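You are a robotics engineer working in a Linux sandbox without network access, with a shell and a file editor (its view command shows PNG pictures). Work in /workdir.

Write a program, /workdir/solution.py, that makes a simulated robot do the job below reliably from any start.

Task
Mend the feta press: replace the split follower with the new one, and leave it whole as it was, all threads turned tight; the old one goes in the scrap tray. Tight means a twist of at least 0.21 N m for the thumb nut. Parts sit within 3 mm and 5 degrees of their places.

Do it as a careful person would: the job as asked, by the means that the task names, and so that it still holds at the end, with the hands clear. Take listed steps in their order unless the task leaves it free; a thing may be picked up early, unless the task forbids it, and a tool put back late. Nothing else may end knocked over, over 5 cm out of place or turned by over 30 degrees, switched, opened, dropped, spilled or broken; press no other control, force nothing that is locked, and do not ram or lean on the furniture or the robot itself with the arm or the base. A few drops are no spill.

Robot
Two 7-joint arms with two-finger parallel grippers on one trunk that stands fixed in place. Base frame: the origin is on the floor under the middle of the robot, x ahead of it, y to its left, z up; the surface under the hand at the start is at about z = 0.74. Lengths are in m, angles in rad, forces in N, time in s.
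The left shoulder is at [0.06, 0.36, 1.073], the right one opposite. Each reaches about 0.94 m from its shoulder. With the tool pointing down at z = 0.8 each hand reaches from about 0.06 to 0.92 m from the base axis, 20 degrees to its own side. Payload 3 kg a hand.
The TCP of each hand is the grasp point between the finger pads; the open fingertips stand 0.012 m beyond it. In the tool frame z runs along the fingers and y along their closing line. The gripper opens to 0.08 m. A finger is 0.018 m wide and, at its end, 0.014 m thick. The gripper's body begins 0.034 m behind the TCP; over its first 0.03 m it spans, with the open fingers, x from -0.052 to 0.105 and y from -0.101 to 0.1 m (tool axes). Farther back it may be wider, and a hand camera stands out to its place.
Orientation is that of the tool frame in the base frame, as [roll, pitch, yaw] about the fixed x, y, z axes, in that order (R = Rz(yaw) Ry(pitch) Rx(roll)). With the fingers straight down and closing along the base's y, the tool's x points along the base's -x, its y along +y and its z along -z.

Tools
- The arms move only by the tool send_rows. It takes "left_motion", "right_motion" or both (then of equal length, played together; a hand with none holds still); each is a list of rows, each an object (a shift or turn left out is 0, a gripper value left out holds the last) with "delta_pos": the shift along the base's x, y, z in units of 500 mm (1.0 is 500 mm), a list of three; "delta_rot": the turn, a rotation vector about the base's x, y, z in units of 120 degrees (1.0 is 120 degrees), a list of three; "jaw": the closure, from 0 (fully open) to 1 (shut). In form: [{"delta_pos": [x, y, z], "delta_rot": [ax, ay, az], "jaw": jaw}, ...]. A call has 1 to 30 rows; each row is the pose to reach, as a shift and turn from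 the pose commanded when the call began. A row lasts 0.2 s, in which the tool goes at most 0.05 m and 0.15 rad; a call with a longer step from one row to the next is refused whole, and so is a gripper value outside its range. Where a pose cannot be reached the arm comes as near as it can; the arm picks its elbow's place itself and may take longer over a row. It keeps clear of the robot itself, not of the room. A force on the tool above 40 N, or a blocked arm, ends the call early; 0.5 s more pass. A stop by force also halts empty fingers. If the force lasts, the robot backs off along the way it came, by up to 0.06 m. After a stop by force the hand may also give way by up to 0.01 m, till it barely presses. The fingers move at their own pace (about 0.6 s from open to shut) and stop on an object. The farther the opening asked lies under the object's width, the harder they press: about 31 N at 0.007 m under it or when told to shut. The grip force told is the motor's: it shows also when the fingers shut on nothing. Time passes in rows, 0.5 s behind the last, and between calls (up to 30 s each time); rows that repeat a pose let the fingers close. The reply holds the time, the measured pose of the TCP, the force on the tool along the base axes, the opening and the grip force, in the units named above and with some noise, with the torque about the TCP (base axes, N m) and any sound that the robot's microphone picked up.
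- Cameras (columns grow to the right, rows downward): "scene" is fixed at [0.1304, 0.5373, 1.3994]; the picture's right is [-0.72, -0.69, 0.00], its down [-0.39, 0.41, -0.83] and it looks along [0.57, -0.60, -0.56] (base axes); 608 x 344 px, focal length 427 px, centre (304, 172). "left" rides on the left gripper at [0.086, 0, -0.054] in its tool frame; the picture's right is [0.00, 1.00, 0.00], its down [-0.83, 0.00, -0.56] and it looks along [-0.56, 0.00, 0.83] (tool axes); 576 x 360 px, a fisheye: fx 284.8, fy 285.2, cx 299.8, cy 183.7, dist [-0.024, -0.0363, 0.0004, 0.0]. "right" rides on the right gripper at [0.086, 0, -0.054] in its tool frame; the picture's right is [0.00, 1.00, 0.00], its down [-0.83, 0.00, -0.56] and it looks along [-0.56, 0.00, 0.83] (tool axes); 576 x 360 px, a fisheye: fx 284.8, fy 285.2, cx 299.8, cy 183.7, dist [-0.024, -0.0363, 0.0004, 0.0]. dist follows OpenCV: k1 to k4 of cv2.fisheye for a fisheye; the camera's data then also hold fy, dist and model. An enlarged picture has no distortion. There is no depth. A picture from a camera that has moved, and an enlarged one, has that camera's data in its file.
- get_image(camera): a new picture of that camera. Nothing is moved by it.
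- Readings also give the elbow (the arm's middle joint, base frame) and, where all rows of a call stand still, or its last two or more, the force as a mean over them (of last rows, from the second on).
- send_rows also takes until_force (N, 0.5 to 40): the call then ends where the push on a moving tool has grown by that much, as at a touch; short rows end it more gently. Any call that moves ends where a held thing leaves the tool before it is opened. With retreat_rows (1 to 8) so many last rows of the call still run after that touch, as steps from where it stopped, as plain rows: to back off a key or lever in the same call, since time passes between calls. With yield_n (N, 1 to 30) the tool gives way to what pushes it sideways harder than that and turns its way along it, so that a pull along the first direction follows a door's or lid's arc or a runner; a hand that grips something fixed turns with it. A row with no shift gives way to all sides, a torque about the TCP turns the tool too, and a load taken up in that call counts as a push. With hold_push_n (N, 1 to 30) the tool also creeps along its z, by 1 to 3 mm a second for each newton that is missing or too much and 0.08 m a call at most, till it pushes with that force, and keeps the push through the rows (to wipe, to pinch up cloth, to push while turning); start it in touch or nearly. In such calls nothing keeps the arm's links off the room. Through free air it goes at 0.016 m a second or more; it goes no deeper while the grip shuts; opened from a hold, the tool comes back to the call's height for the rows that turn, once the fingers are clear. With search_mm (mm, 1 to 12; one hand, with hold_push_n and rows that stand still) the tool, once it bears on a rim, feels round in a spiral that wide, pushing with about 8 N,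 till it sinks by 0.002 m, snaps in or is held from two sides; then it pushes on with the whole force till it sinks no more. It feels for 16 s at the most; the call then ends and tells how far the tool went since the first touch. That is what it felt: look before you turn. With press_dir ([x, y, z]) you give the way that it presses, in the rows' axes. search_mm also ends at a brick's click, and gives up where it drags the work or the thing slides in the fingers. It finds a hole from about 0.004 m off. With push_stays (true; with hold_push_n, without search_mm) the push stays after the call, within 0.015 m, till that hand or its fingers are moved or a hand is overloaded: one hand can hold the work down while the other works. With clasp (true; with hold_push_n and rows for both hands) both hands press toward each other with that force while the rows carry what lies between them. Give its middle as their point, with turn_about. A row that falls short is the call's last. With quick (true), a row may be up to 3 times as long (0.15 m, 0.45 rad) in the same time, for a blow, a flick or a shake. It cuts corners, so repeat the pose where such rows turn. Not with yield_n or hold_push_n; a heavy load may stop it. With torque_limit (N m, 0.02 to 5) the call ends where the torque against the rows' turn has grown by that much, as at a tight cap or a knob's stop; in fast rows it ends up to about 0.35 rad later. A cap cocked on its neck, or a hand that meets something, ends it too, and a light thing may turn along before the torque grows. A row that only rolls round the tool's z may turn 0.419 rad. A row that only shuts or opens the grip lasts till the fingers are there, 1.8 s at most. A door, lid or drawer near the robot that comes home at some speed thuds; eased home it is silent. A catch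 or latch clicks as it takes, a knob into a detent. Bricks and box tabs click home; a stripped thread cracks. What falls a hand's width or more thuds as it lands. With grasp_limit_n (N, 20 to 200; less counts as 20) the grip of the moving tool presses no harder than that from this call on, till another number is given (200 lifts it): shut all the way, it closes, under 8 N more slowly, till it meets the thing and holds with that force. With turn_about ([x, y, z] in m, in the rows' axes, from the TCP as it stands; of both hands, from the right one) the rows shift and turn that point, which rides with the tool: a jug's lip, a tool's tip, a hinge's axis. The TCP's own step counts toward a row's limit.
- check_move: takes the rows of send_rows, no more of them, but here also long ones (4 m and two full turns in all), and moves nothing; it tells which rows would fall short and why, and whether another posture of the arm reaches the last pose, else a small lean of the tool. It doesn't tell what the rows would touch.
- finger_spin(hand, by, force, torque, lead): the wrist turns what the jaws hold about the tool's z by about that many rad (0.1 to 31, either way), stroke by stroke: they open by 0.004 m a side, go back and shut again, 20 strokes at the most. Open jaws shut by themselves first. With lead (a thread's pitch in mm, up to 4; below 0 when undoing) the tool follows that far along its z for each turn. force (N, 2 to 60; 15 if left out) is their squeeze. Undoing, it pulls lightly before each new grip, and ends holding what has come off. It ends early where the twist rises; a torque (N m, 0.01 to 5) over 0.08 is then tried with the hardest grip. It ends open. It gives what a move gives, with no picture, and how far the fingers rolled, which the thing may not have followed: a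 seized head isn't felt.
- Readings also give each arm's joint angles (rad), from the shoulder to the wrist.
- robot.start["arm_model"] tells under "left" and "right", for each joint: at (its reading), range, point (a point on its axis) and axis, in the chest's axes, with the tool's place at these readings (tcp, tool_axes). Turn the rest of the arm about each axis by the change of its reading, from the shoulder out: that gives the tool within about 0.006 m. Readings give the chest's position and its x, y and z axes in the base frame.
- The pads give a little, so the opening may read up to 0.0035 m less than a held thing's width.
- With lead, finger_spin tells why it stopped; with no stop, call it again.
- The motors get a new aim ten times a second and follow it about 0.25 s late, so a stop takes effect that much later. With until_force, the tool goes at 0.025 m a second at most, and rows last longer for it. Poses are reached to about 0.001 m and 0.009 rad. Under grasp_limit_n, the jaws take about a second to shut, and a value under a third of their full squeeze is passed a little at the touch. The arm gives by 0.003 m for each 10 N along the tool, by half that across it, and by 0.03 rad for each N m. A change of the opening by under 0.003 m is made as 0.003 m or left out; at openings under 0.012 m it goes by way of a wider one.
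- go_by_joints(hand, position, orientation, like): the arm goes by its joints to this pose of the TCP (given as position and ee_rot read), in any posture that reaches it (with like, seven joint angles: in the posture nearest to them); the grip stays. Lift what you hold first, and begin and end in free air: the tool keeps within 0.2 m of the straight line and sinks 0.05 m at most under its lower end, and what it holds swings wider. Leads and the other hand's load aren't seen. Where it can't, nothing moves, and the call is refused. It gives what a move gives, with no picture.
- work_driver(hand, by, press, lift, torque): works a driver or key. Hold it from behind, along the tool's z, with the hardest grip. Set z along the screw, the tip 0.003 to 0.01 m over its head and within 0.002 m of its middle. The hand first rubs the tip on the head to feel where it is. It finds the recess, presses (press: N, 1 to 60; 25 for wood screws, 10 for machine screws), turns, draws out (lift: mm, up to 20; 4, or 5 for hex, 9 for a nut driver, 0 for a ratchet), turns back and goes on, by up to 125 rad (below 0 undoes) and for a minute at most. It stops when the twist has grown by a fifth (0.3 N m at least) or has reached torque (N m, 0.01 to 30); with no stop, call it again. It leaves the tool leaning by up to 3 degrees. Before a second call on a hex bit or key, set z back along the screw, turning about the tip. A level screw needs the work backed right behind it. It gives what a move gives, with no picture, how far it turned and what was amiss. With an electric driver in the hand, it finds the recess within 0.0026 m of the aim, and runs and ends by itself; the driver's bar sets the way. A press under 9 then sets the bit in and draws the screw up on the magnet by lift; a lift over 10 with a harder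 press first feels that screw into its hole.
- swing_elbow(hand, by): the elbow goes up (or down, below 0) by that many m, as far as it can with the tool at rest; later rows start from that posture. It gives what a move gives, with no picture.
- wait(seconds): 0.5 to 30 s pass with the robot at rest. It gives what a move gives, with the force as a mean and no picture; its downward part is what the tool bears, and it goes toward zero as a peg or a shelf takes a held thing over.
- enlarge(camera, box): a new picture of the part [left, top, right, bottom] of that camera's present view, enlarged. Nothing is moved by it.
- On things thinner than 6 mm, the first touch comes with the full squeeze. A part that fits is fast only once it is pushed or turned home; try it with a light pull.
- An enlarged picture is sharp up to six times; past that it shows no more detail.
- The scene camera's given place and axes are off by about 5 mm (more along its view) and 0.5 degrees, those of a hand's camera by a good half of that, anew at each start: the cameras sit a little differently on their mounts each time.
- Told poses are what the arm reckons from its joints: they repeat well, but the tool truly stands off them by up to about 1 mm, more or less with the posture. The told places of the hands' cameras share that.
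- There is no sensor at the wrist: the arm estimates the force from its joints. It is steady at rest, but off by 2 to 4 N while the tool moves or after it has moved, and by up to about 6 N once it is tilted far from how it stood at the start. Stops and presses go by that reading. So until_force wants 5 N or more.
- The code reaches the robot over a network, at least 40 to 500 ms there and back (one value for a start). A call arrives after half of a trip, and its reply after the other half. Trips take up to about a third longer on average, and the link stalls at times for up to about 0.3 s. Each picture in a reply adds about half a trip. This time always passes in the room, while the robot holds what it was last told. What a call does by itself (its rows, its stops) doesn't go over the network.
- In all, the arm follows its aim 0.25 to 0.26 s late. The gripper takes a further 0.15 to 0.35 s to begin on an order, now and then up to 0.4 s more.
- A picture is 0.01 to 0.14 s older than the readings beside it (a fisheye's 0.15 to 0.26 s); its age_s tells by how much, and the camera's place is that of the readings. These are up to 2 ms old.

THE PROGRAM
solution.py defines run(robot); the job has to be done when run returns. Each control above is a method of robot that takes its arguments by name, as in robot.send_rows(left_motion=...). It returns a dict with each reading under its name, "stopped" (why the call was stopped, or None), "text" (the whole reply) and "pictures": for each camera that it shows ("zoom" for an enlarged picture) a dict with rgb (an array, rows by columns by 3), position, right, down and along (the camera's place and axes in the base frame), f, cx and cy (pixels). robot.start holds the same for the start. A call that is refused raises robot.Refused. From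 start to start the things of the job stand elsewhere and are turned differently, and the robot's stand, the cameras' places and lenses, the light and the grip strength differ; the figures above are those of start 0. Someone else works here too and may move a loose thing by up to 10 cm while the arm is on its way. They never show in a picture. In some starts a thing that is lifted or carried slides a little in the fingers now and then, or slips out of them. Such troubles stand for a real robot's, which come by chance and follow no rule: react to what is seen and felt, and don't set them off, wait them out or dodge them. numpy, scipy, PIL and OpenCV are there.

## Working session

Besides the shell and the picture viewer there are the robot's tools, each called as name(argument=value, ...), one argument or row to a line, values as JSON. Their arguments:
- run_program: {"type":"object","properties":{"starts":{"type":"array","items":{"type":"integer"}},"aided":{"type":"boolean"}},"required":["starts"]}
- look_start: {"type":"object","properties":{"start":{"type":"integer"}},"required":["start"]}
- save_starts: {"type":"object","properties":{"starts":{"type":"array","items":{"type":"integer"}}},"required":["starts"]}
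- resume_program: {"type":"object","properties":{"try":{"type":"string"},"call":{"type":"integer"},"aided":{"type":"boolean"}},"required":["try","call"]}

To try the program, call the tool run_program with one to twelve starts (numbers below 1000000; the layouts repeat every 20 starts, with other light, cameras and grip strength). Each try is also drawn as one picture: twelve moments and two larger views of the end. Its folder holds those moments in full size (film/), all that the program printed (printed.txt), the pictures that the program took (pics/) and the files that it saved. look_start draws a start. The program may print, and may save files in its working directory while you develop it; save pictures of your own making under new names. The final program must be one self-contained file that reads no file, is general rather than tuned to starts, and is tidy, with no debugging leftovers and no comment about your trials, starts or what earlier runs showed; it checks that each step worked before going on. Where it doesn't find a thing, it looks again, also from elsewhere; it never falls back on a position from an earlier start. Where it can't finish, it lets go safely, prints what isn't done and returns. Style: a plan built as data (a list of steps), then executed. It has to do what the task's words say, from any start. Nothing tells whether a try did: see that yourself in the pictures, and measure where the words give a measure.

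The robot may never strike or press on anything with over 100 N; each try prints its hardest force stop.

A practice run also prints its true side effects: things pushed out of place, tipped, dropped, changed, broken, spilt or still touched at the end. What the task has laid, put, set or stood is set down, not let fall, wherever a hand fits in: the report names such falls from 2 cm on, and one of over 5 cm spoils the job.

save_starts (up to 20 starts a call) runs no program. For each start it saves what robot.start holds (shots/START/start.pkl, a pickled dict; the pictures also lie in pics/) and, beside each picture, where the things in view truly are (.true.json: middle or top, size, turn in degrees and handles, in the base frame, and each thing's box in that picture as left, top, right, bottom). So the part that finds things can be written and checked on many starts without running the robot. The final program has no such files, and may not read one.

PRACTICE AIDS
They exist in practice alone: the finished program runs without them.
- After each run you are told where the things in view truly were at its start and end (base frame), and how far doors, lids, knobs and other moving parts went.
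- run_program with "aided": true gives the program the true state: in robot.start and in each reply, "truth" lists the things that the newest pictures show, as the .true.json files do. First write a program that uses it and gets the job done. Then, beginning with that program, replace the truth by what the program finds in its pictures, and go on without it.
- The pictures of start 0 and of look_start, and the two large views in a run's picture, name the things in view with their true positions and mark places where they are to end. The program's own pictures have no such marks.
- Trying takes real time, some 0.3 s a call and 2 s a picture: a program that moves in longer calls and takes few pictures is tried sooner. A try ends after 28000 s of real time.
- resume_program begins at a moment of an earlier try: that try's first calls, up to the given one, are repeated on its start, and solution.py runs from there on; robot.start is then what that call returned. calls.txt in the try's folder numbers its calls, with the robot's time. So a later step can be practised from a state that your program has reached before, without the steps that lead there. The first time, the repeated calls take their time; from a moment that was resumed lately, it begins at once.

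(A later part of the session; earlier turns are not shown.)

```bash
cd /workdir && cat src/d_vision.py src/e_arm.py
```

```text
# ---------------------------------------------------------------- seeing

@dataclass
class Fit:
    """support: the share of the outline that lies on edges. all_round: the same, in its worst direction."""
    pose: Pose
    support: float = 0.0
    all_round: float = 0.0

    def score(self):
        return self.support + self.all_round


def all_round(scores, normals):
    """The mean score of those outline points that face the way in which the scores are worst."""
    angles = np.arange(8) * np.pi / 8
    facing = (normals @ [np.cos(angles), np.sin(angles)]) ** 8
    return (scores @ facing / (facing.sum(0) + 0.02 * len(normals))).min(-1)


class View:
    """A picture with its camera; mount is the camera's shift and turn from where it is said to be."""

    def __init__(self, picture, mount=np.zeros(6)):
        self.picture = picture
        said = Pose(np.array(picture["position"]), np.array([picture[k] for k in ("right", "down", "along")]).T)
        self.camera = said * Pose(mount[:3], spin(mount[3:]))
        self.eye = self.camera.p
        self.slopes = {}

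    def project(self, points):
        lens = self.picture
        x, y, z = np.moveaxis((points - self.eye) @ self.camera.R, -1, 0)
        if lens.get("model") == "fisheye":
            off_axis = np.maximum(np.hypot(x, y), 1e-9)
            angle = np.minimum(np.arctan2(off_axis, z), 1.4)
            scale = angle * (1 + np.polyval([*lens["dist"][::-1], 0], angle * angle)) / off_axis
        else:
            scale = 1 / np.maximum(z, 1e-3)
        return np.stack([lens["cx"] + lens["f"] * x * scale, lens["cy"] + lens.get("fy", lens["f"]) * y * scale], -1)

    def pixel_size(self, point):
        own = self.camera.inverse()(point)
        return (np.linalg.norm(own) if self.picture.get("model") == "fisheye" else own[2]) / self.picture["f"]

    def inside(self, pixels, margin=3):
        height, width = self.picture["rgb"].shape[:2]
        return np.all((pixels > margin) & (pixels < [width - 1 - margin, height - 1 - margin]), -1)

    def edge_field(self, blur):
        """Per pixel: the colour gradient's structure tensor as (trace, xx - yy, 2 xy)."""
        blur = round(float(blur), 1)
        if blur not in self.slopes:
            lab = cv2.cvtColor(self.picture["rgb"].astype(np.float32) / 255, cv2.COLOR_RGB2Lab)
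            lab = cv2.GaussianBlur(lab * np.float32([1.0, 1.5, 1.5]), (0, 0), blur)
            gx, gy = (cv2.Sobel(lab, cv2.CV_32F, i, 1 - i, scale=np.hypot(blur, 1.2) / 8) for i in (1, 0))
            xx, yy, xy = (gx * gx).sum(2), (gy * gy).sum(2), (gx * gy).sum(2)
            self.slopes[blur] = np.dstack([xx + yy, xx - yy, 2 * xy])
        return self.slopes[blur]

    def sample(self, blur, pixels, normals):
        """Squared edge strength at the pixels: in all, and its excess along the normals over that across."""
        pixels = pixels.astype(np.float32)
        values = cv2.remap(self.edge_field(blur), pixels[..., 0], pixels[..., 1], cv2.INTER_LINEAR)
        nx, ny = normals[..., 0], normals[..., 1]
        return values[..., 0], values[..., 1] * (nx * nx - ny * ny) + values[..., 2] * 2 * nx * ny

    def warmth(self, shape, pose):
        """How much redder than blue the picture is within the shape's first solid."""
        solid = shape.solids[0]
        across = np.linspace(-0.6, 0.6, 5) * np.min(solid.half)
        pixels = self.project(pose(grid(across, across, np.linspace(solid.z0, solid.z1, 5)[1:-1])))
        colours = cv2.remap(self.picture["rgb"], pixels[None].astype(np.float32), None, cv2.INTER_NEAREST)[0] + 1.0
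        return np.median((colours[:, 0] - colours[:, 2]) / colours.sum(1))

    def trace(self, points, tangents):
        pixels = self.project(points)
        along = self.project(points + 0.1 * MM * tangents) - pixels
        along /= np.maximum(np.linalg.norm(along, axis=-1, keepdims=True), 1e-9)
        return pixels, along[..., ::-1] * [1, -1]

    def search(self, shape, guesses, reach, grain, screens=(), axes=np.eye(3)[:2], keep=3):
        """The best matches of the outline on a grid that reaches so far round each guess, along two axes."""
        reach = np.broadcast_to(reach, 2)
        cells = np.ceil(reach / 0.03).astype(int)
        halves = reach / cells
        shifts = grid(*(np.linspace(-half, half, 2 * int(np.ceil(half / grain)) + 1) for half in halves)) @ axes
        middles = grid(*((2 * np.arange(n) + 1 - n) * half for n, half in zip(cells, halves))) @ axes
        blur = max(1.0, round(0.6 * grain / self.pixel_size(guesses[0].p)))
        found = []
        for guess in guesses:
            whole = len(shape.outline(guess, self.eye, coarse=2.5)[0])
            for middle in middles:
                pose = guess.shifted(middle)
                points, tangents = shape.outline(pose, self.eye, screens, coarse=2.5)
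                pixels, normals = self.trace(points, tangents)
                if self.inside(pixels).sum() < 0.25 * whole:
                    continue
                energy, excess = self.sample(blur, self.project(points + shifts[:, None]), normals)
                scores = excess / (energy + 4.0)
                match = (scores.mean(1) + all_round(scores, normals)) * min(1.0, len(points) / (0.7 * whole))
                found.append((match.max(), pose.shifted(shifts[match.argmax()])))
        return [pose for _, pose in sorted(found, key=lambda item: -item[0])[:keep]]

    def refine(self, shape, pose, freedom, slack, screens=(), axes=np.eye(3)):
        """Draw the outline onto the nearest edges. freedom: how far shifts and turns along axes may go."""
        freedom = np.array(freedom, float)
        free = freedom > 0
        blur = 1.0 if self.picture.get("model") == "fisheye" else 1.5
        first = max(2.5, slack / self.pixel_size(pose.p))
        moved = np.zeros(free.sum())
        for reach in [*np.geomspace(first, 2.5, 5), 2.5]:
            points, tangents = shape.outline(pose, self.eye, screens)
            pixels, normals = self.trace(points, tangents)
            seen = self.inside(pixels)
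            if seen.sum() < max(12, 0.4 * len(seen)):
                return Fit(pose)
            points, pixels, normals = points[seen], pixels[seen], normals[seen]
            offsets = np.linspace(-reach - 1, reach + 1, 8 * int(reach) + 9)
            energy, excess = self.sample(blur, pixels[:, None] + offsets[:, None] * normals[:, None], normals[:, None])
            strength = np.sqrt(np.maximum(excess, 0))
            peaks = np.zeros(strength.shape)
            peaks[:, 1:-1] = (strength[:, 1:-1] >= strength[:, :-2]) & (strength[:, 1:-1] > strength[:, 2:])
            clear = peaks * np.maximum(excess, 0) / (energy + 2.0)
            best = (clear * strength ** 0.3 * np.exp(-0.5 * (offsets / reach) ** 2)).argmax(1)
            miss, trust = offsets[best], clear[np.arange(len(best)), best]
            moves = [np.tile(a, (len(points), 1)) for a in axes] + [np.cross(a, points - pose.p) for a in axes]
            slope = np.stack([((self.project(points + 1e-4 * m) - pixels) * normals).sum(1) / 1e-4
                              for m, used in zip(moves, free) if used], 1)
            stiff, step = 1 / freedom[free] ** 2, np.zeros(free.sum())
            for _ in range(5):
                weight = 0.1 * trust / (1 + ((miss - slope @ step) / (0.45 * reach)) ** 2) ** 2
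                step = np.linalg.solve(slope.T @ (weight[:, None] * slope) + np.diag(stiff),
                                       slope.T @ (weight * miss) - stiff * moved)
            moved += step
            change = np.zeros(6)
            change[free] = step
            pose = Pose(pose.p + change[:3] @ axes, spin(change[3:] @ axes) @ pose.R)
        on_edge = trust * (np.abs(miss - slope @ step) < 2.5)
        in_sight = len(points) / len(shape.outline(pose, self.eye)[0])
        return Fit(pose, on_edge.mean(), all_round(on_edge, normals) * min(1.0, in_sight / 0.7))


# ---------------------------------------------------------------- moving

FULL_OPENING = 0.08
FINGERTIP = 0.012
REACH = 0.765
ACROSS = 0.45
MIDDLE_YAW = -1.27
PALM = [grid(np.linspace(-x, x, count), np.linspace(-101, 101, 45), [z])
        for x, count, z in ((21, 10, -34), (24, 2, -52), (27, 2, -70), (30, 2, -88), (32, 2, -106))]
BOSS = grid(np.linspace(-52, -28, 6), np.linspace(-17, 17, 8), [-44, -62, -81])
CAMERA = grid(np.linspace(36, 108, 16), np.linspace(-14, 14, 7), [-48, -81])
WRIST = grid(np.linspace(-48, 48, 8), np.linspace(-60, 60, 10), [-110, -145, -180])
HAND_BODY = np.vstack([*PALM, BOSS, CAMERA, WRIST])


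def down(yaw=0.0, lean=0.0):
    """The tool pointing down. At yaw 0 its camera is on the robot's side; a lean raises the camera."""
    return turn(yaw) @ np.diag([-1.0, 1.0, -1.0]) @ spin([0, lean, 0])


def skimming(lean):
    """The TCP's height over the ground when the fingertips just clear it."""
    return FINGERTIP * np.cos(lean) + (9 * abs(np.sin(lean)) + 1.5) * MM


def heading(tool):
    return wrap(tool.yaw + np.pi)


def hand_shape(opening):
    """Fingers and palm in the tool's frame, as they stand in the camera's way."""
    half = opening / 2 / MM
    return Shape([box(20, 16, -10, 12.5, y=side * (half + 7.5)) for side in (1, -1)]
                 + [box(24, 30, -40, -10, y=side * (half + 16)) for side in (1, -1)]
                 + [box(66, 202, -64, -34)])


def hand_points(opening):
    """Points on the hand, in the tool's frame."""
    finger = np.vstack([grid([-9, 0, 9], [0, 7, 14], [12]), grid([-10, 0, 10], [5, 13, 21], [-10]),
                        grid([-11, 0, 11], [11, 19, 27], [-20])]) + [0, opening / 2 / MM, 0]
    return MM * np.vstack([finger, finger * [1, -1, 1], HAND_BODY])


class Arm:
    """One arm with its camera.

    aim: the pose last commanded. grip: the held thing's pose in the tool. strained: its posture has hindered it.
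    """

    def __init__(self, robot, hand):
        self.robot, self.hand, self.reply = robot, hand, robot.start
        self.side = 1 if hand == "left" else -1
        model = robot.start["arm_model"][hand]
        self.shoulder = np.array(model["point"][0])
        self.wrist_middle = np.mean(model["range"][6])
        self.aim = self.tool
        self.lens = robot.start["pictures"][hand]
        self.camera = self.tool.inverse() * View(self.lens).camera
        self.mount = np.zeros(6)
        self.held = self.grip = None
        self.strained = False

    def read(self, name):
        return np.array(self.reply[f"{self.hand}_{name}"])

    @property
    def tool(self):
        return Pose(self.read("position"), Rotation.from_euler("xyz", self.read("ee_rot")).as_matrix())

    @property
    def opening(self):
        return float(self.read("grip_width"))

    @property
    def yaw(self):
        return heading(self.aim)

    @property
    def middle_yaw(self):
        """The yaw at which the wrist joint stands in the middle of its range."""
        return self.yaw + self.side * (self.wrist_middle - self.read("joint angles")[6])

    def stretch(self, point):
        """How far the arm has to reach for the point; a way across the trunk to the other arm counts for more."""
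        return gap(self.shoulder, point) + 5 * max(0.0, -self.side * point[1] - ACROSS * point[0])

    def within_reach(self, point):
        """The point, drawn away from the trunk and the other arm, and toward the shoulder if it lies too far out."""
        x = max(point[0], 0.28)
        point = np.array([x, self.side * max(self.side * point[1], -ACROSS * x), point[2]])
        out = at_height(point - self.shoulder, 0)
        return point - out * max(0.0, 1 - REACH / np.linalg.norm(out))

    def send(self, steps, opening=None, **options):
        """One call: first the fingers, then the (shift, turn) steps from the aim. Returns why it fell short."""
        rows = [] if opening is None else [{"jaw": float(np.clip(1 - opening / FULL_OPENING, 0, 1))}]
        rows += [{"delta_pos": (shift / 0.5).tolist(), "delta_rot": (swing / np.radians(120)).tolist()}
                 for shift, swing in steps]
        self.reply = self.robot.send_rows(**{f"{self.hand}_motion": rows}, **options)
        if steps:
            self.aim = Pose(self.aim.p + steps[-1][0], spin(steps[-1][1]) @ self.aim.R)
        stopped = self.reply["stopped"]
        if not stopped and np.linalg.norm(self.tool.p - self.aim.p) > 8 * MM:
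            stopped, self.strained = "the hand fell short of its aim", True
        if stopped:
            self.aim = self.tool
        self.feel_load()
        return stopped

    def feel_load(self):
        """Note it if the held thing is gone."""
        if self.held and self.opening < 8 * MM:
            thing, self.held = self.held, None
            thing.pose, thing.astray, thing.fell = self.tool * self.grip, True, True
            raise Trouble(f"the {thing.name} has slipped from the {self.hand} hand")

    def go(self, target, opening=None, step=0.04, **options):
        """Move straight to the target, turning the way that the wrist joint allows."""
        start = self.aim
        twist = wrap(heading(target) - self.side * MIDDLE_YAW) - wrap(heading(start) - self.side * MIDDLE_YAW)
        shift, swing = target.p - start.p, rotvec(start.R.T @ turn(-twist) @ target.R)
        count = int(np.ceil(max(1, np.linalg.norm(shift) / step, (abs(twist) + np.linalg.norm(swing)) / 0.14)))
        path = [Pose(start.p + share * shift, turn(share * twist) @ start.R @ spin(share * swing))
                for share in np.arange(1, count + 1) / count]
        for first in range(0, count, 22):
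            steps = [(pose.p - self.aim.p, rotvec(pose.R @ self.aim.R.T)) for pose in path[first:first + 22]]
            steps += steps[-1:] * (first + 22 >= count)
            stopped = self.send(steps, None if first else opening, **options)
            if stopped:
                return stopped
        if np.linalg.norm(self.tool.p - self.aim.p) > 2 * MM:
            self.aim = self.tool
        return None

    def move(self, target, opening=None, **options):
        """As go, where nothing ought to be met."""
        stopped = self.go(target, opening, **options)
        if stopped:
            raise Trouble(f"the {self.hand} hand was stopped: {stopped}")

    def unwind(self, target):
        """Go to the target by the joints, into a posture like that at the start."""
        self.reply = self.robot.go_by_joints(hand=self.hand, position=target.p.tolist(),
                                             orientation=Rotation.from_matrix(target.R).as_euler("xyz").tolist(),
                                             like=list(self.robot.start[f"{self.hand}_joint angles"]))
        self.aim, self.strained = self.tool, False
        self.feel_load()

    def rise(self, by, **options):
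        self.move(self.aim.shifted(by * UP), **options)

    def settle(self, target, tolerance=0.4 * MM):
        """Move to the target and trim away what the joints' readings show to be left."""
        for _ in range(3):
            self.move(target)
            miss, skew = self.tool.p - target.p, rotvec(self.tool.R @ target.R.T)
            if np.hypot(*miss[:2]) < tolerance and np.linalg.norm(skew) < 0.012:
                return
            self.aim = Pose(target.p + 0.7 * miss, spin(0.7 * skew) @ target.R)
        self.aim = target

    def roll(self, by, rise=0.0, opening=None, rate=0.4, **options):
        """Turn about the tool's own axis, anticlockwise as seen from above."""
        count = int(np.ceil(abs(by) / rate)) or 1
        axis = -self.aim.R[:, 2]
        return self.send([(share * rise * axis, share * by * axis) for share in np.arange(1, count + 1) / count],
                         opening, **options)

    def fingers(self, opening, **options):
        self.send([], opening, **options)

    def pause(self):
        self.reply = self.robot.wait(seconds=0.5)
        self.feel_load()

    def steady(self, name):
        """The upright part of the force or the torque, with the arm at rest."""
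        readings = []
        for _ in range(3):
            self.pause()
            readings.append(self.read(name)[2])
        return float(np.mean(readings))

    def look(self):
        return View(self.robot.get_image(camera=self.hand)["pictures"][self.hand], self.mount)

    def look_closely(self, points, margin):
        """An enlarged view of the points and so much round them, or None if they are out of sight."""
        camera = self.tool * self.camera
        axes = dict(zip(("right", "down", "along"), camera.R.T))
        wide = View({**self.lens, "position": camera.p, **axes}, self.mount)
        pixels, border = wide.project(points), margin / wide.pixel_size(points.mean(0))
        low, high = pixels.min(0) - border, pixels.max(0) + border
        middle, half = (low + high) / 2, max(40, (high - low).max() / 2)
        size = wide.picture["rgb"].shape[1::-1]
        low, high = np.maximum(middle - half, 0), np.minimum(middle + half, size)
        if (high - low).min() < 40:
            return None
        reply = self.robot.enlarge(camera=self.hand, box=[int(edge) for edge in (*low, *high)])
        return View(reply["pictures"]["zoom"], self.mount)

    def calibrate(self, views, points, height):
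        """Correct the camera's mount from views of one point of known height, seen at these places."""
        rows, misses = [], []
        for view, point in zip(views, points):
            ray = (point - view.eye) / np.linalg.norm(point - view.eye)
            weight = (np.eye(3) - np.outer(ray, ray)) / (0.25 * MM) + np.outer(ray, ray) / MM
            swing = np.cross(np.eye(3), view.camera.inverse()(point)).T
            rows.append(weight @ np.c_[view.camera.R, view.camera.R @ swing, -np.eye(3)])
            misses.append(-weight @ point)
        prior = np.diag([1 / 0.003] * 3 + [1 / 0.005] * 3 + [0, 0, 1 / 0.0003])
        matrix = np.vstack([*rows, prior])
        wanted = np.concatenate([*misses, prior @ np.r_[-self.mount, 0, 0, height]])
        solution = np.linalg.lstsq(matrix, wanted, rcond=None)[0]
        if np.abs(matrix @ solution - wanted).max() > 8:
            raise Trouble(f"the {self.hand} camera's views do not agree")
        self.mount = self.mount + solution[:6]
        return solution[6:]
```

```bash
cd /workdir && cat src/f_scene.py src/h_plan.py; cat dev.py chaos.py
```

```text
# ---------------------------------------------------------------- what is known of the things

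TABLE = 0.74
SIDES = {"left": 1, "right": -1}
PLATE = 20 * MM
THREAD_LENGTH = 7 * MM
TOPPLED = 0.3
ON_ITS_SIDE = 1.0
GOOD_FIT = 0.5
ROUND_FIT = 0.28
SURE_SCORE = 1.0
FLAT = [0.02, 0.02, 0, 0, 0, 0.2]
FREE = [0.01, 0.01, 0.004, 0.04, 0.04, 0.1]
FALLEN = [0.02, 0.02, 0.001, 0.04, 0.04, 0.3]
TUMBLED = [0.02, 0.02, 0.02, 0.3, 0.3, 0.3]
IN_HAND = [0.006, 0.002, 0.006, 0.01, 0.1, 0.02]


@dataclass(eq=False)
class Thing:
    """One thing of the job.

    seat: its place on the press's base. berth: how far to the press's left it is set aside.
    astray: it may lie anywhere and any way up. fell: it has slipped from the hand and not been taken up again.
    warmth: its colour when it was last measured. doubts: places where it seemed to lie, but not from close by.
    summit: for a nut, how high over its seat it was seen before it was screwed down.
    """
    name: str
    kind: Kind
    seat: np.ndarray = None
    seated: bool = False
    berth: float = 0.0
    pose: Pose = None
    astray: bool = False
    fell: bool = False
    warmth: float = None
    doubts: list = field(default_factory=list)
    summit: float = 0.0

    @property
    def middle(self):
        return self.pose(self.kind.height / 2 * UP)

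    @property
    def tumbled(self):
        """It is large enough to lie propped on other things, at any height and tilt."""
        return self.astray and not self.kind.small


class Scene:
    def __init__(self):
        def part(name, kind, y, z, **more):
            return Thing(name, kind, np.array([0.0, y, z]) * MM, **{"seated": True, **more})

        self.board, self.base, self.tray = Thing("board", BOARD), Thing("press", BASE), Thing("scrap tray", TRAY)
        self.hoop = part("hoop", HOOP, 0, 20)
        self.studs = {name: part(f"{name} stud", STUD, side * STUD_SPAN, 158) for name, side in SIDES.items()}
        parts = [part("split follower", FOLLOWER, 0, 20, berth=0.3),
                 part("new follower", FOLLOWER, 0, 20, berth=-0.3, seated=False),
                 part("crossbar", BAR, 0, 110)]
        for name, side in SIDES.items():
            parts += [part(f"{name} spacer", SPACER, side * STUD_SPAN, 126, berth=side * 0.16),
                      part(f"{name} nut", NUT, side * STUD_SPAN, 146, berth=side * 0.24)]
        self.parts = {thing.name: thing for thing in parts}
        self.bar = self.parts["crossbar"]

    @property
    def assembled(self):
        return [thing for thing in (self.hoop, *self.parts.values()) if thing.seated]

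    @property
    def top(self):
        """The height that a hand or its load must clear to pass over the press."""
        return TABLE + BOARD.height + BASE.height + NUT.height

    def seat_of(self, thing):
        return self.base.pose * Pose(thing.seat)

    def landing_of(self, thing):
        """Where the part comes to rest on the press: a follower in the hoop, a nut at the top of its thread."""
        if thing.kind is FOLLOWER:
            return self.hoop.pose
        return self.seat_of(thing).shifted(THREAD_LENGTH * (thing.kind is NUT) * UP)

    def sits(self, thing):
        """Does the part stand straight in its place on the press?"""
        miss = thing.pose.p - self.landing_of(thing).p
        return np.hypot(*miss[:2]) < 6 * MM and miss[2] < 2.5 * MM and thing.pose.tilt < 0.12

    def put(self, thing, pose):
        """Note where a thing is; the press and what sits on it go together."""
        if thing.seated and thing.kind in (STUD, NUT, SPACER) and gap(pose.p, self.seat_of(thing).p) > 3 * MM:
            self.put(self.base, self.base.pose.shifted(at_height(pose.p - self.seat_of(thing).p, 0)))
        if thing is self.base:
            pose = Pose(pose.p, turn(wrap(pose.yaw, np.pi)))
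            for part in (*self.assembled, *self.studs.values()):
                height = pose(part.seat)[2] if part.pose is None else part.pose.p[2]
                part.pose = Pose(at_height(pose(part.seat), height), pose.R)
        thing.pose = pose

    def shape_of(self, thing):
        if thing is not self.base:
            return thing.kind.shape
        solids = [solid for part in self.assembled for solid in part.kind.shape.solids_at(part.seat)]
        return replace(BASE.shape, solids=BASE.shape.solids + solids)

    def others(self, thing):
        """Everything of known place that stands above the board, but for this thing."""
        own = [thing, *(self.assembled if thing is self.base else ())]
        return [other for other in (self.base, self.hoop, self.tray, *self.parts.values())
                if other.pose is not None and other not in own]

    def screens(self, arm, thing):
        if arm.held:
            arm.held.pose = arm.tool * arm.grip
        return [(hand_shape(arm.opening), arm.tool)] + [
            (other.kind.shape, other.pose) for other in self.others(thing) if other is not self.tray]

    def clearance(self, points, thing, from_above=True):
        obstacles = [(BACKDROP, self.board.pose)] + [(t.kind.shape, t.pose) for t in (self.board, *self.others(thing))]
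        return min(solid.clearance(own, from_above)
                   for shape, pose in obstacles for own in [pose.inverse()(points)] for solid in shape.solids)

    def way_out(self, tool):
        """The way in which the hand comes and leaves: upright, or along its fingers where the crossbar overhangs."""
        return -tool.R[:, 2] if self.bar.seated and tool.tilt < np.pi - 0.18 else UP

    def possible(self, thing, pose):
        """Could the thing lie so? It cannot reach into the table or another thing, nor lie flat in the hoop."""
        points = pose(thing.kind.shape.points)
        hollow = [self.tray] + [self.hoop] * (pose.tilt < ON_ITS_SIDE)
        return points[:, 2].min() > TABLE - 0.012 and not any(
            solid.swallows(other.pose.inverse()(points), 6 * MM)
            for other in self.others(thing) if other not in hollow for solid in other.kind.shape.solids)

    def could_be(self, thing, view, fit):
        """Is this match good enough, in outline, colour and place, to be the thing lying somewhere unknown?"""
        return (fit.all_round > ROUND_FIT and (thing.kind.small or self.possible(thing, fit.pose))
                and sum(gap(fit.pose(thing.kind.height / 2 * UP), place) < 0.02 for place in thing.doubts) < 2
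                and (thing.warmth is None or abs(view.warmth(thing.kind.shape, fit.pose) - thing.warmth) < 0.11))

    def floor(self, point, thing):
        """The height of what lies beneath this point of a loose thing."""
        grounds = [(self.bar, BAR.height), (self.base, PLATE), (self.tray, 4 * MM)] * (thing.seat is not None)
        for ground, thickness in (*grounds, (self.board, BOARD.height)):
            if ground.pose is not None and ground is not thing:
                own = ground.pose.inverse()(point[None])
                if ground.kind.shape.solids[0].outside(own)[0] < 4 * MM and own[0, 2] > thickness - 5 * MM:
                    return ground.pose.p[2] + thickness
        return TABLE

    def grounded(self, thing, pose, eye):
        """The pose slid along the line of sight until the thing stands on something."""
        middle, lowest = pose(thing.kind.height / 2 * UP), pose.p[2] - thing.kind.shape.depth(pose.R)
        return pose.shifted((middle - eye) * (self.floor(middle, thing) - lowest) / (middle - eye)[2])

    def perches(self, thing):
        """Places on the press where a fallen thing may lie: the middle of each, and how far it reaches."""
        levels = [(PLATE, (0.09, 0.12))] + [(self.bar.seat[2] + BAR.height, (0.06, 0.09))] * self.bar.seated
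        levels += [(PLATE + HOOP.height, 0.06), (BASE.height, 0.03)] * thing.tumbled
        return [(self.base.pose(level * UP), span) for level, span in levels if thing.astray]

    def seek(self, arm, thing, centre, reach, yaw=0.0, spread=np.pi):
        """Search a wide picture round the centre, and check the likely places in an enlarged one."""
        view, kind = arm.look(), thing.kind
        shape, screens = self.shape_of(thing), self.screens(arm, thing)
        size = max(np.max(solid.half) for solid in shape.solids)
        spread = min(spread, kind.period / 2)
        yaws = yaw + np.linspace(-spread, spread, 2 * int(np.ceil(spread * size / (2.5 * kind.grain))) + 1)
        rotations = [turn(angle) for angle in yaws] + kind.attitudes() * thing.astray
        grounds = [(at_height(centre, TABLE + BOARD.height / 2), reach)] + self.perches(thing)
        poses = [pose for ground, span in grounds
                 for pose in view.search(shape, [kind.resting(ground, rotation) for rotation in rotations], span,
                                         kind.grain, screens, keep=6 + 30 * thing.astray)]
        if thing.tumbled:
            fits = [view.refine(shape, pose, TUMBLED, 2 * kind.grain, screens) for pose in poses]
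        else:
            fits = [view.refine(shape, self.grounded(thing, pose, view.eye), FLAT, 1.5 * kind.grain, screens)
                    for pose in poses]
        tried = [other.pose.p for other in self.others(thing) if thing.name in self.parts and other.name in self.parts]
        for fit in sorted(fits, key=Fit.score, reverse=True):
            likely = self.could_be(thing, view, fit) if thing.astray else fit.support > GOOD_FIT
            if likely and all(gap(fit.pose.p, point) > 0.02 for point in tried):
                tried.append(fit.pose.p)
                if (self.identify if thing.astray else self.gauge)(arm, thing, fit.pose):
                    return True
        return False

    def measure(self, arm, thing, guesses, freedom, reach, axes=np.eye(3), plane=(0, 1)):
        """Fit the thing in an enlarged picture, within reach of the guesses. Returns view and fit, or None."""
        shape, screens = self.shape_of(thing), self.screens(arm, thing)
        view = arm.look_closely(shape.outline(guesses[0], arm.tool(arm.camera.p), coarse=2.5)[0], reach + 2 * MM)
        if view is None:
            return None
        grain = min(0.7 * shape.step, 2 * MM)
        likely = view.search(shape, guesses, reach, grain, screens, axes[list(plane)], keep=2 + len(guesses) // 2)
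        fits = [view.refine(shape, pose, freedom, 2 * grain, screens, axes) for pose in likely]
        fit = max(fits, key=Fit.score, default=None)
        return (view, fit) if fit and fit.support > GOOD_FIT else None

    def gauge(self, arm, thing, guess=None, reach=0.012):
        """Measure a standing thing near where it is thought to be, and note its pose."""
        guess = guess or thing.pose
        level = guess.R if guess.tilt > (0.06 if thing.tumbled else TOPPLED) else turn(guess.yaw)
        sways = [0.04 * UP] * (thing.kind.period > 0) + [np.array([0.07, 0, 0])] * (thing.kind is BAR)
        guesses = [Pose(guess.p, level @ spin(sway)) for sway in (0 * UP, *sways, *(-sway for sway in sways))]
        loose = thing.name in self.parts and not (thing.seated and thing.kind is FOLLOWER)
        seen = self.measure(arm, thing, guesses, FREE if loose else FLAT, reach)
        if seen is None:
            return False
        self.put(thing, seen[1].pose)
        if loose and not thing.astray:
            thing.warmth = seen[0].warmth(thing.kind.shape, thing.pose)
        return True

    def identify(self, arm, thing, guess):
        """Measure a fallen thing, whichever way up it may lie, and note its pose."""
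        kind, middle = thing.kind, guess(thing.kind.height / 2 * UP)
        ground = at_height(middle, self.floor(middle, thing))
        guesses = [kind.resting(ground, rotation) for rotation in (turn(guess.yaw), *kind.attitudes())]
        seen = self.measure(arm, thing, *((guesses, FALLEN) if kind.small else ([guess], TUMBLED)), 0.015)
        if seen is None or not self.could_be(thing, *seen) or not (kind.small or seen[1].score() > SURE_SCORE):
            return False
        self.put(thing, seen[1].pose)
        if kind is SPACER and thing.pose.tilt > TOPPLED:
            flipped = thing.pose * Pose(kind.height * UP, spin([np.pi, 0, 0]))
            thing.pose = max(thing.pose, flipped, key=lambda pose: self.clearance(pose([kind.height * UP]), thing))
        return True

    def gauge_held(self, arm):
        """Measure how the held thing sits between the fingers."""
        tool = arm.tool
        for leans, reach in (([0], 0.004), ([0, -0.1, 0.1, -0.2, 0.2, -0.35, 0.35], 0.015)):
            guesses = [tool * Pose(np.zeros(3), spin([0, lean, 0])) * arm.grip for lean in leans]
            seen = self.measure(arm, arm.held, guesses, IN_HAND, reach, tool.R.T, (0, 2))
            if seen:
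                arm.held.pose, arm.grip = seen[1].pose, tool.inverse() * seen[1].pose
                arm.held.warmth = arm.held.warmth or seen[0].warmth(arm.held.kind.shape, seen[1].pose)
                return True
        return False


# ---------------------------------------------------------------- the plan

ATTEMPTS = 4
RECOVERIES = 8
PLAN = [
    ("find the press, the tray and the new follower", Job.survey),
    ("check the right hand's camera", Job.calibrate, "right"),
    ("check the left hand's camera", Job.calibrate, "left"),
    ("unscrew the left thumb nut", Job.take_off, "left nut"),
    ("unscrew the right thumb nut", Job.take_off, "right nut"),
    ("take off the right spacer", Job.take_off, "right spacer"),
    ("take off the left spacer", Job.take_off, "left spacer"),
    ("take off the crossbar", Job.take_off, "crossbar"),
    ("put the split follower in the scrap tray", Job.scrap, "split follower"),
    ("put the new follower in the hoop", Job.put_on, "new follower"),
    ("centre the follower and the hoop on the base", Job.centre, "new follower"),
    ("put the crossbar back", Job.put_on, "crossbar"),
    ("put the left spacer back", Job.put_on, "left spacer"),
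    ("put the right spacer back", Job.put_on, "right spacer"),
    ("screw on the right thumb nut", Job.run_down, "right nut", 0.0),
    ("screw on the left thumb nut", Job.run_down, "left nut", 1.2 * MM),
    ("tighten the left thumb nut", Job.tighten, "left nut"),
    ("tighten the right thumb nut", Job.tighten, "right nut"),
    ("take the hands away", Job.withdraw),
]


def attempt(robot, action, *arguments):
    """Try one action; says what went wrong, if anything did."""
    try:
        action(*arguments)
        return True
    except (Trouble, robot.Refused) as trouble:
        print(f"Trouble: {trouble}")
        return False


def carry_out(robot, job, action, arguments):
    """Do one step of the plan, tidying up and trying again where it fails."""
    for _ in range(ATTEMPTS):
        if attempt(robot, action, job, *arguments):
            return True
        if not any(attempt(robot, job.recover) for _ in range(RECOVERIES)):
            break
    return False


def run(robot):
    job = Job(robot)
    for index, (_, action, *arguments) in enumerate(PLAN):
        if not carry_out(robot, job, action, arguments):
            attempt(robot, job.give_up)
            print("Not done: " + "; ".join(step[0] for step in PLAN[index:]) + ".")
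            return
    print("The press has its new follower and is tight again; the split one is in the scrap tray.")


# ================= development hooks
import pickle as _pk, time as _tm, traceback as _tb
_L=None; _N=[0]; _J=[None]; _TR=[None]
def _log(*a):
    global _L
    if _L is None: _L=open('log.txt','w')
    j=_J[0]; t=max(x.reply['time'] for x in j.arms.values()) if j else 0
    print('%6.1f'%t,*a,file=_L,flush=True)
def _r(v,k=1000,d=1): return np.round(np.asarray(v)*k,d).tolist()
def _draw(view,shape,pose,screens,name,text):
    im=view.picture['rgb'][:,:,::-1].copy()
    if pose is not None:
        for u in view.project(shape.outline(pose,view.eye,screens)[0]): cv2.circle(im,tuple(np.clip(u*16,-1e6,1e6).astype(int).tolist()),18,(0,0,255),-1,cv2.LINE_AA,4)
    cv2.putText(im,text,(4,im.shape[0]-8),0,0.8,(0,255,0),2); cv2.imwrite(name+'.jpg',im,[1,80])
class _Rob:
    def __init__(s,r): s.r=r; s.start=r.start; s.Refused=r.Refused; s.n=0
    def __getattr__(s,k):
        def f(**kw):
            s.n+=1; o=getattr(s.r,k)(**kw)
            if o.get('truth'): _TR[0]=o['truth']
            h=[l for l in o['text'].split('\n') if 'heard' in l]
            if h: _log('   HEARD',h)
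            return o
        return f
_init=Job.__init__
def _ji(s,robot): _init(s,_Rob(robot)); _J[0]=s
Job.__init__=_ji
_send=Arm.send
def _s(s,steps,opening=None,**kw):
    st=_send(s,steps,opening,**kw); t=s.tool
    _log('  #%d'%s.robot.n,s.hand[0],'n%d'%len(steps),'' if opening is None else 'o%.0f'%(opening*1000),_r(t.p),'y%.2f'%s.yaw,'e',_r(t.p-s.aim.p),'F',s.read('force').tolist(),'Tz',s.read('wrist_torque')[2],'w%.1f'%(s.opening*1000),'j7 %.2f'%s.read('joint angles')[6],('STOP '+st[:150]) if st else '')
    return st
Arm.send=_s
_ref=View.refine; _last=[]
def _rf(v,shape,pose,freedom,slack,screens=(),axes=np.eye(3)):
    f=_ref(v,shape,pose,freedom,slack,screens,axes); _last.append((v,shape,f,screens)); return f
View.refine=_rf
_lc=Arm.look_closely; _lk=Arm.look; _V=[None]
def _lc2(s,*a): _V[0]=_lc(s,*a); return _V[0]
def _lk2(s): _V[0]=_lk(s); _V.append(_V[0]); return _V[0]
Arm.look_closely=_lc2; Arm.look=_lk2
_NAMES={'nut':'thumb nut','spacer':'nylon spacer','hoop':'cheese hoop','press':'press base','board':'press board'}
def _truth(thing,p):
    if not _TR[0]: return ''
    n=_NAMES.get(thing.name.split()[-1],thing.name); c=[t for t in _TR[0] if t['name']==n and 'centre' in t]
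    if not c: return ''
    t=min(c,key=lambda t:gap(t['centre'],p)); return 'TRUE d%s tilt %s'%(_r(p-np.array(t['centre'])),t['tilt'])
def _dump(name,view,arm,thing,sc,**kw):
    _pk.dump(dict(pic=view.picture,mount=arm.mount,tool=(arm.tool.p,arm.tool.R),opening=arm.opening,thing=thing.name,truth=_TR[0],
        things={t.name:(t.pose.p,t.pose.R,t.seated) for t in [sc.board,sc.base,sc.tray,sc.hoop,*sc.studs.values(),*sc.parts.values()] if t.pose is not None},**kw),open(name+'.pkl','wb'))
_me=Scene.measure
def _m(s,arm,thing,guesses,*a,**k):
    _last.clear(); r=_me(s,arm,thing,guesses,*a,**k); _N[0]+=1; name='%03d_%s_%s'%(_N[0],arm.hand[0],thing.name.replace(' ','_'))
    if not _last:
        _log(' GAUGE',name,'nothing')
        if _V[0] is not None: _draw(_V[0],None,None,(),name+'_X','none')
        return r
    v,sh,f,scr=max(_last,key=lambda x:x[2].score())
    _log(' GAUGE',name,'OK' if r else 'FAIL','%.2f/%.2f w%.2f'%(f.support,f.all_round,v.warmth(sh,f.pose)),_r(f.pose.p),'d',_r(f.pose.p-guesses[0].p),'yaw %.1f tilt %.1f'%(np.degrees(f.pose.yaw),np.degrees(f.pose.tilt)),
         ('grip %s'%_r(arm.tool.inverse()(f.pose.p))) if arm.held is thing else '',_truth(thing,f.pose(thing.kind.height/2*UP)))
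    _draw(v,sh,f.pose,scr,name+('' if r else '_X'),'%.2f'%f.support)
    if f.support<0.6: _dump(name,v,arm,thing,s,guess=(guesses[0].p,guesses[0].R))
    return r
Scene.measure=_m
_se=Scene.seek
def _sk(s,arm,thing,centre,*a,**k):
    _N[0]+=1; name='%03d_%s_seek_%s'%(_N[0],arm.hand[0],thing.name.replace(' ','_')); t0=_tm.process_time()
    r=_se(s,arm,thing,centre,*a,**k); v=_V.pop()
    _log(' SEEK',name,r,_r(thing.pose.p) if r else '','cpu %.1f'%(_tm.process_time()-t0))
    _draw(v,s.shape_of(thing),thing.pose if r else None,(),name,str(r)); _dump(name,v,arm,thing,s,centre=centre)
    return r
Scene.seek=_sk
_ca=Arm.calibrate
def _c(s,*a): r=_ca(s,*a); _log(' MOUNT',s.hand,_r(s.mount),_r(r)); return r
Arm.calibrate=_c
_wr=Job.wring
def _w(s,arm):
    r=_wr(s,arm); g=arm.robot.get_image(camera=arm.hand).get('truth') if r else None
    _log(' WRING %.2f'%r,[(t['centre'],t['yaw']) for t in (g or []) if t['name'] in('thumb nut','press base')])
    if r: print('wring %.2f'%r)
    return r
Job.wring=_w
_sy=Arm.steady
def _y(s,n): r=_sy(s,n); _log('   steady',n,'%.2f'%r); return r
Arm.steady=_y
_at=attempt
def attempt(robot,action,*a):
    _log('STEP',action.__name__,*a[1:])
    def act(*b):
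        try: return action(*b)
        except Exception as e: _log('TROUBLE',repr(e)[:300], '' if isinstance(e,Trouble) else _tb.format_exc()); raise
    return _at(robot,act,*a)
_un=Arm.unwind
def _u(s,t): _un(s,t); _log(' UNWIND',_r(s.tool.p),s.read('joint angles').tolist())
Arm.unwind=_u
_mb=Job.measure_base
def _mb2(s,arm,*a):
    _mb(s,arm,*a); _log(' BASE',_r(s.scene.base.pose.p),'yaw %.1f'%np.degrees(s.scene.base.pose.yaw),_truth(s.scene.base,s.scene.base.pose.p))
Job.measure_base=_mb2
_nu=Job.nudge
def _nu2(s,arm,f,m,h):
    _log(' NUDGE',_r(m),_r(h)); print('nudge',_r(m[:2]),_r(h[:2])); _nu(s,arm,f,m,h)
Job.nudge=_nu2


# ================= staged random drops (aided runs only), to practise the recovery
_RNG=[None]; _DUE=[None]; _SEEN=set(); _STEP=[None]
_OFF={'nut':(.5,.005,.09),'spacer':(.35,.032,.12),'crossbar':(.45,.048,.13),'follower':(.45,.055,.22)}
_ON={'nut':(.12,.05,.36),'spacer':(.12,.05,.36),'crossbar':(.3,.05,.36),'follower':(.35,.05,.36)}
_pk0=Job.pick
def _pick(s,arm,thing):
    key=(_STEP[0],thing.name); _DUE[0]=None
    if _RNG[0] is not None and key not in _SEEN and _STEP[0] and thing.name in _STEP[0]:
        _SEEN.add(key)
        odds,lo,hi=(_OFF if thing.seated else _ON)[thing.name.split()[-1]]
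        if _RNG[0].random()<odds: _DUE[0]=_RNG[0].uniform(lo,hi)
    _pk0(s,arm,thing)
Job.pick=_pick
_send1=Arm.send
def _s2(s,steps,opening=None,**kw):
    if s.held and _DUE[0] is not None and steps:
        last=np.zeros(3)
        for i,(p,_) in enumerate(steps):
            d=np.linalg.norm(p-last)
            if d>=_DUE[0]:
                k=_DUE[0]/d; _DUE[0]=None; thing=s.held
                if kw.get('until_force'): break
                _send1(s,steps[:i]+[(last+k*(p-last),steps[i][1])],opening,**kw)
                _log('DROP',thing.name,_r(s.tool.p)); print('DROP',thing.name,_r(s.tool.p,d=0))
                s.held=None; _send1(s,[],s.opening+0.008); s.pause(); s.held=thing
                _send1(s,[],0.0)
                return _send1(s,[(q-(last+k*(p-last)),r-steps[i][1]) for q,r in steps[i:]])
            _DUE[0]-=d; last=p
    return _send1(s,steps,opening,**kw)
Arm.send=_s2
_co=carry_out
def carry_out(robot,job,action,arguments):
    _STEP[0]=(action.__name__,*arguments); return _co(robot,job,action,arguments)
_run=run
_fi=Job.find; _LOST=[0]
def _find(s,arm,thing):
    if _LOST[0]>1: raise Trouble('given up')
    try: return _fi(s,arm,thing)
    except Trouble as e:
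        _LOST[0]+='not found' in str(e); raise
Job.find=_find
def run(robot):
    if robot.start.get('truth'):
        _RNG[0]=np.random.default_rng(int(robot.start['pictures']['scene']['rgb'].sum()))
        if _RNG[0].random()<.15: _RNG[0]=None
    _run(robot)
```

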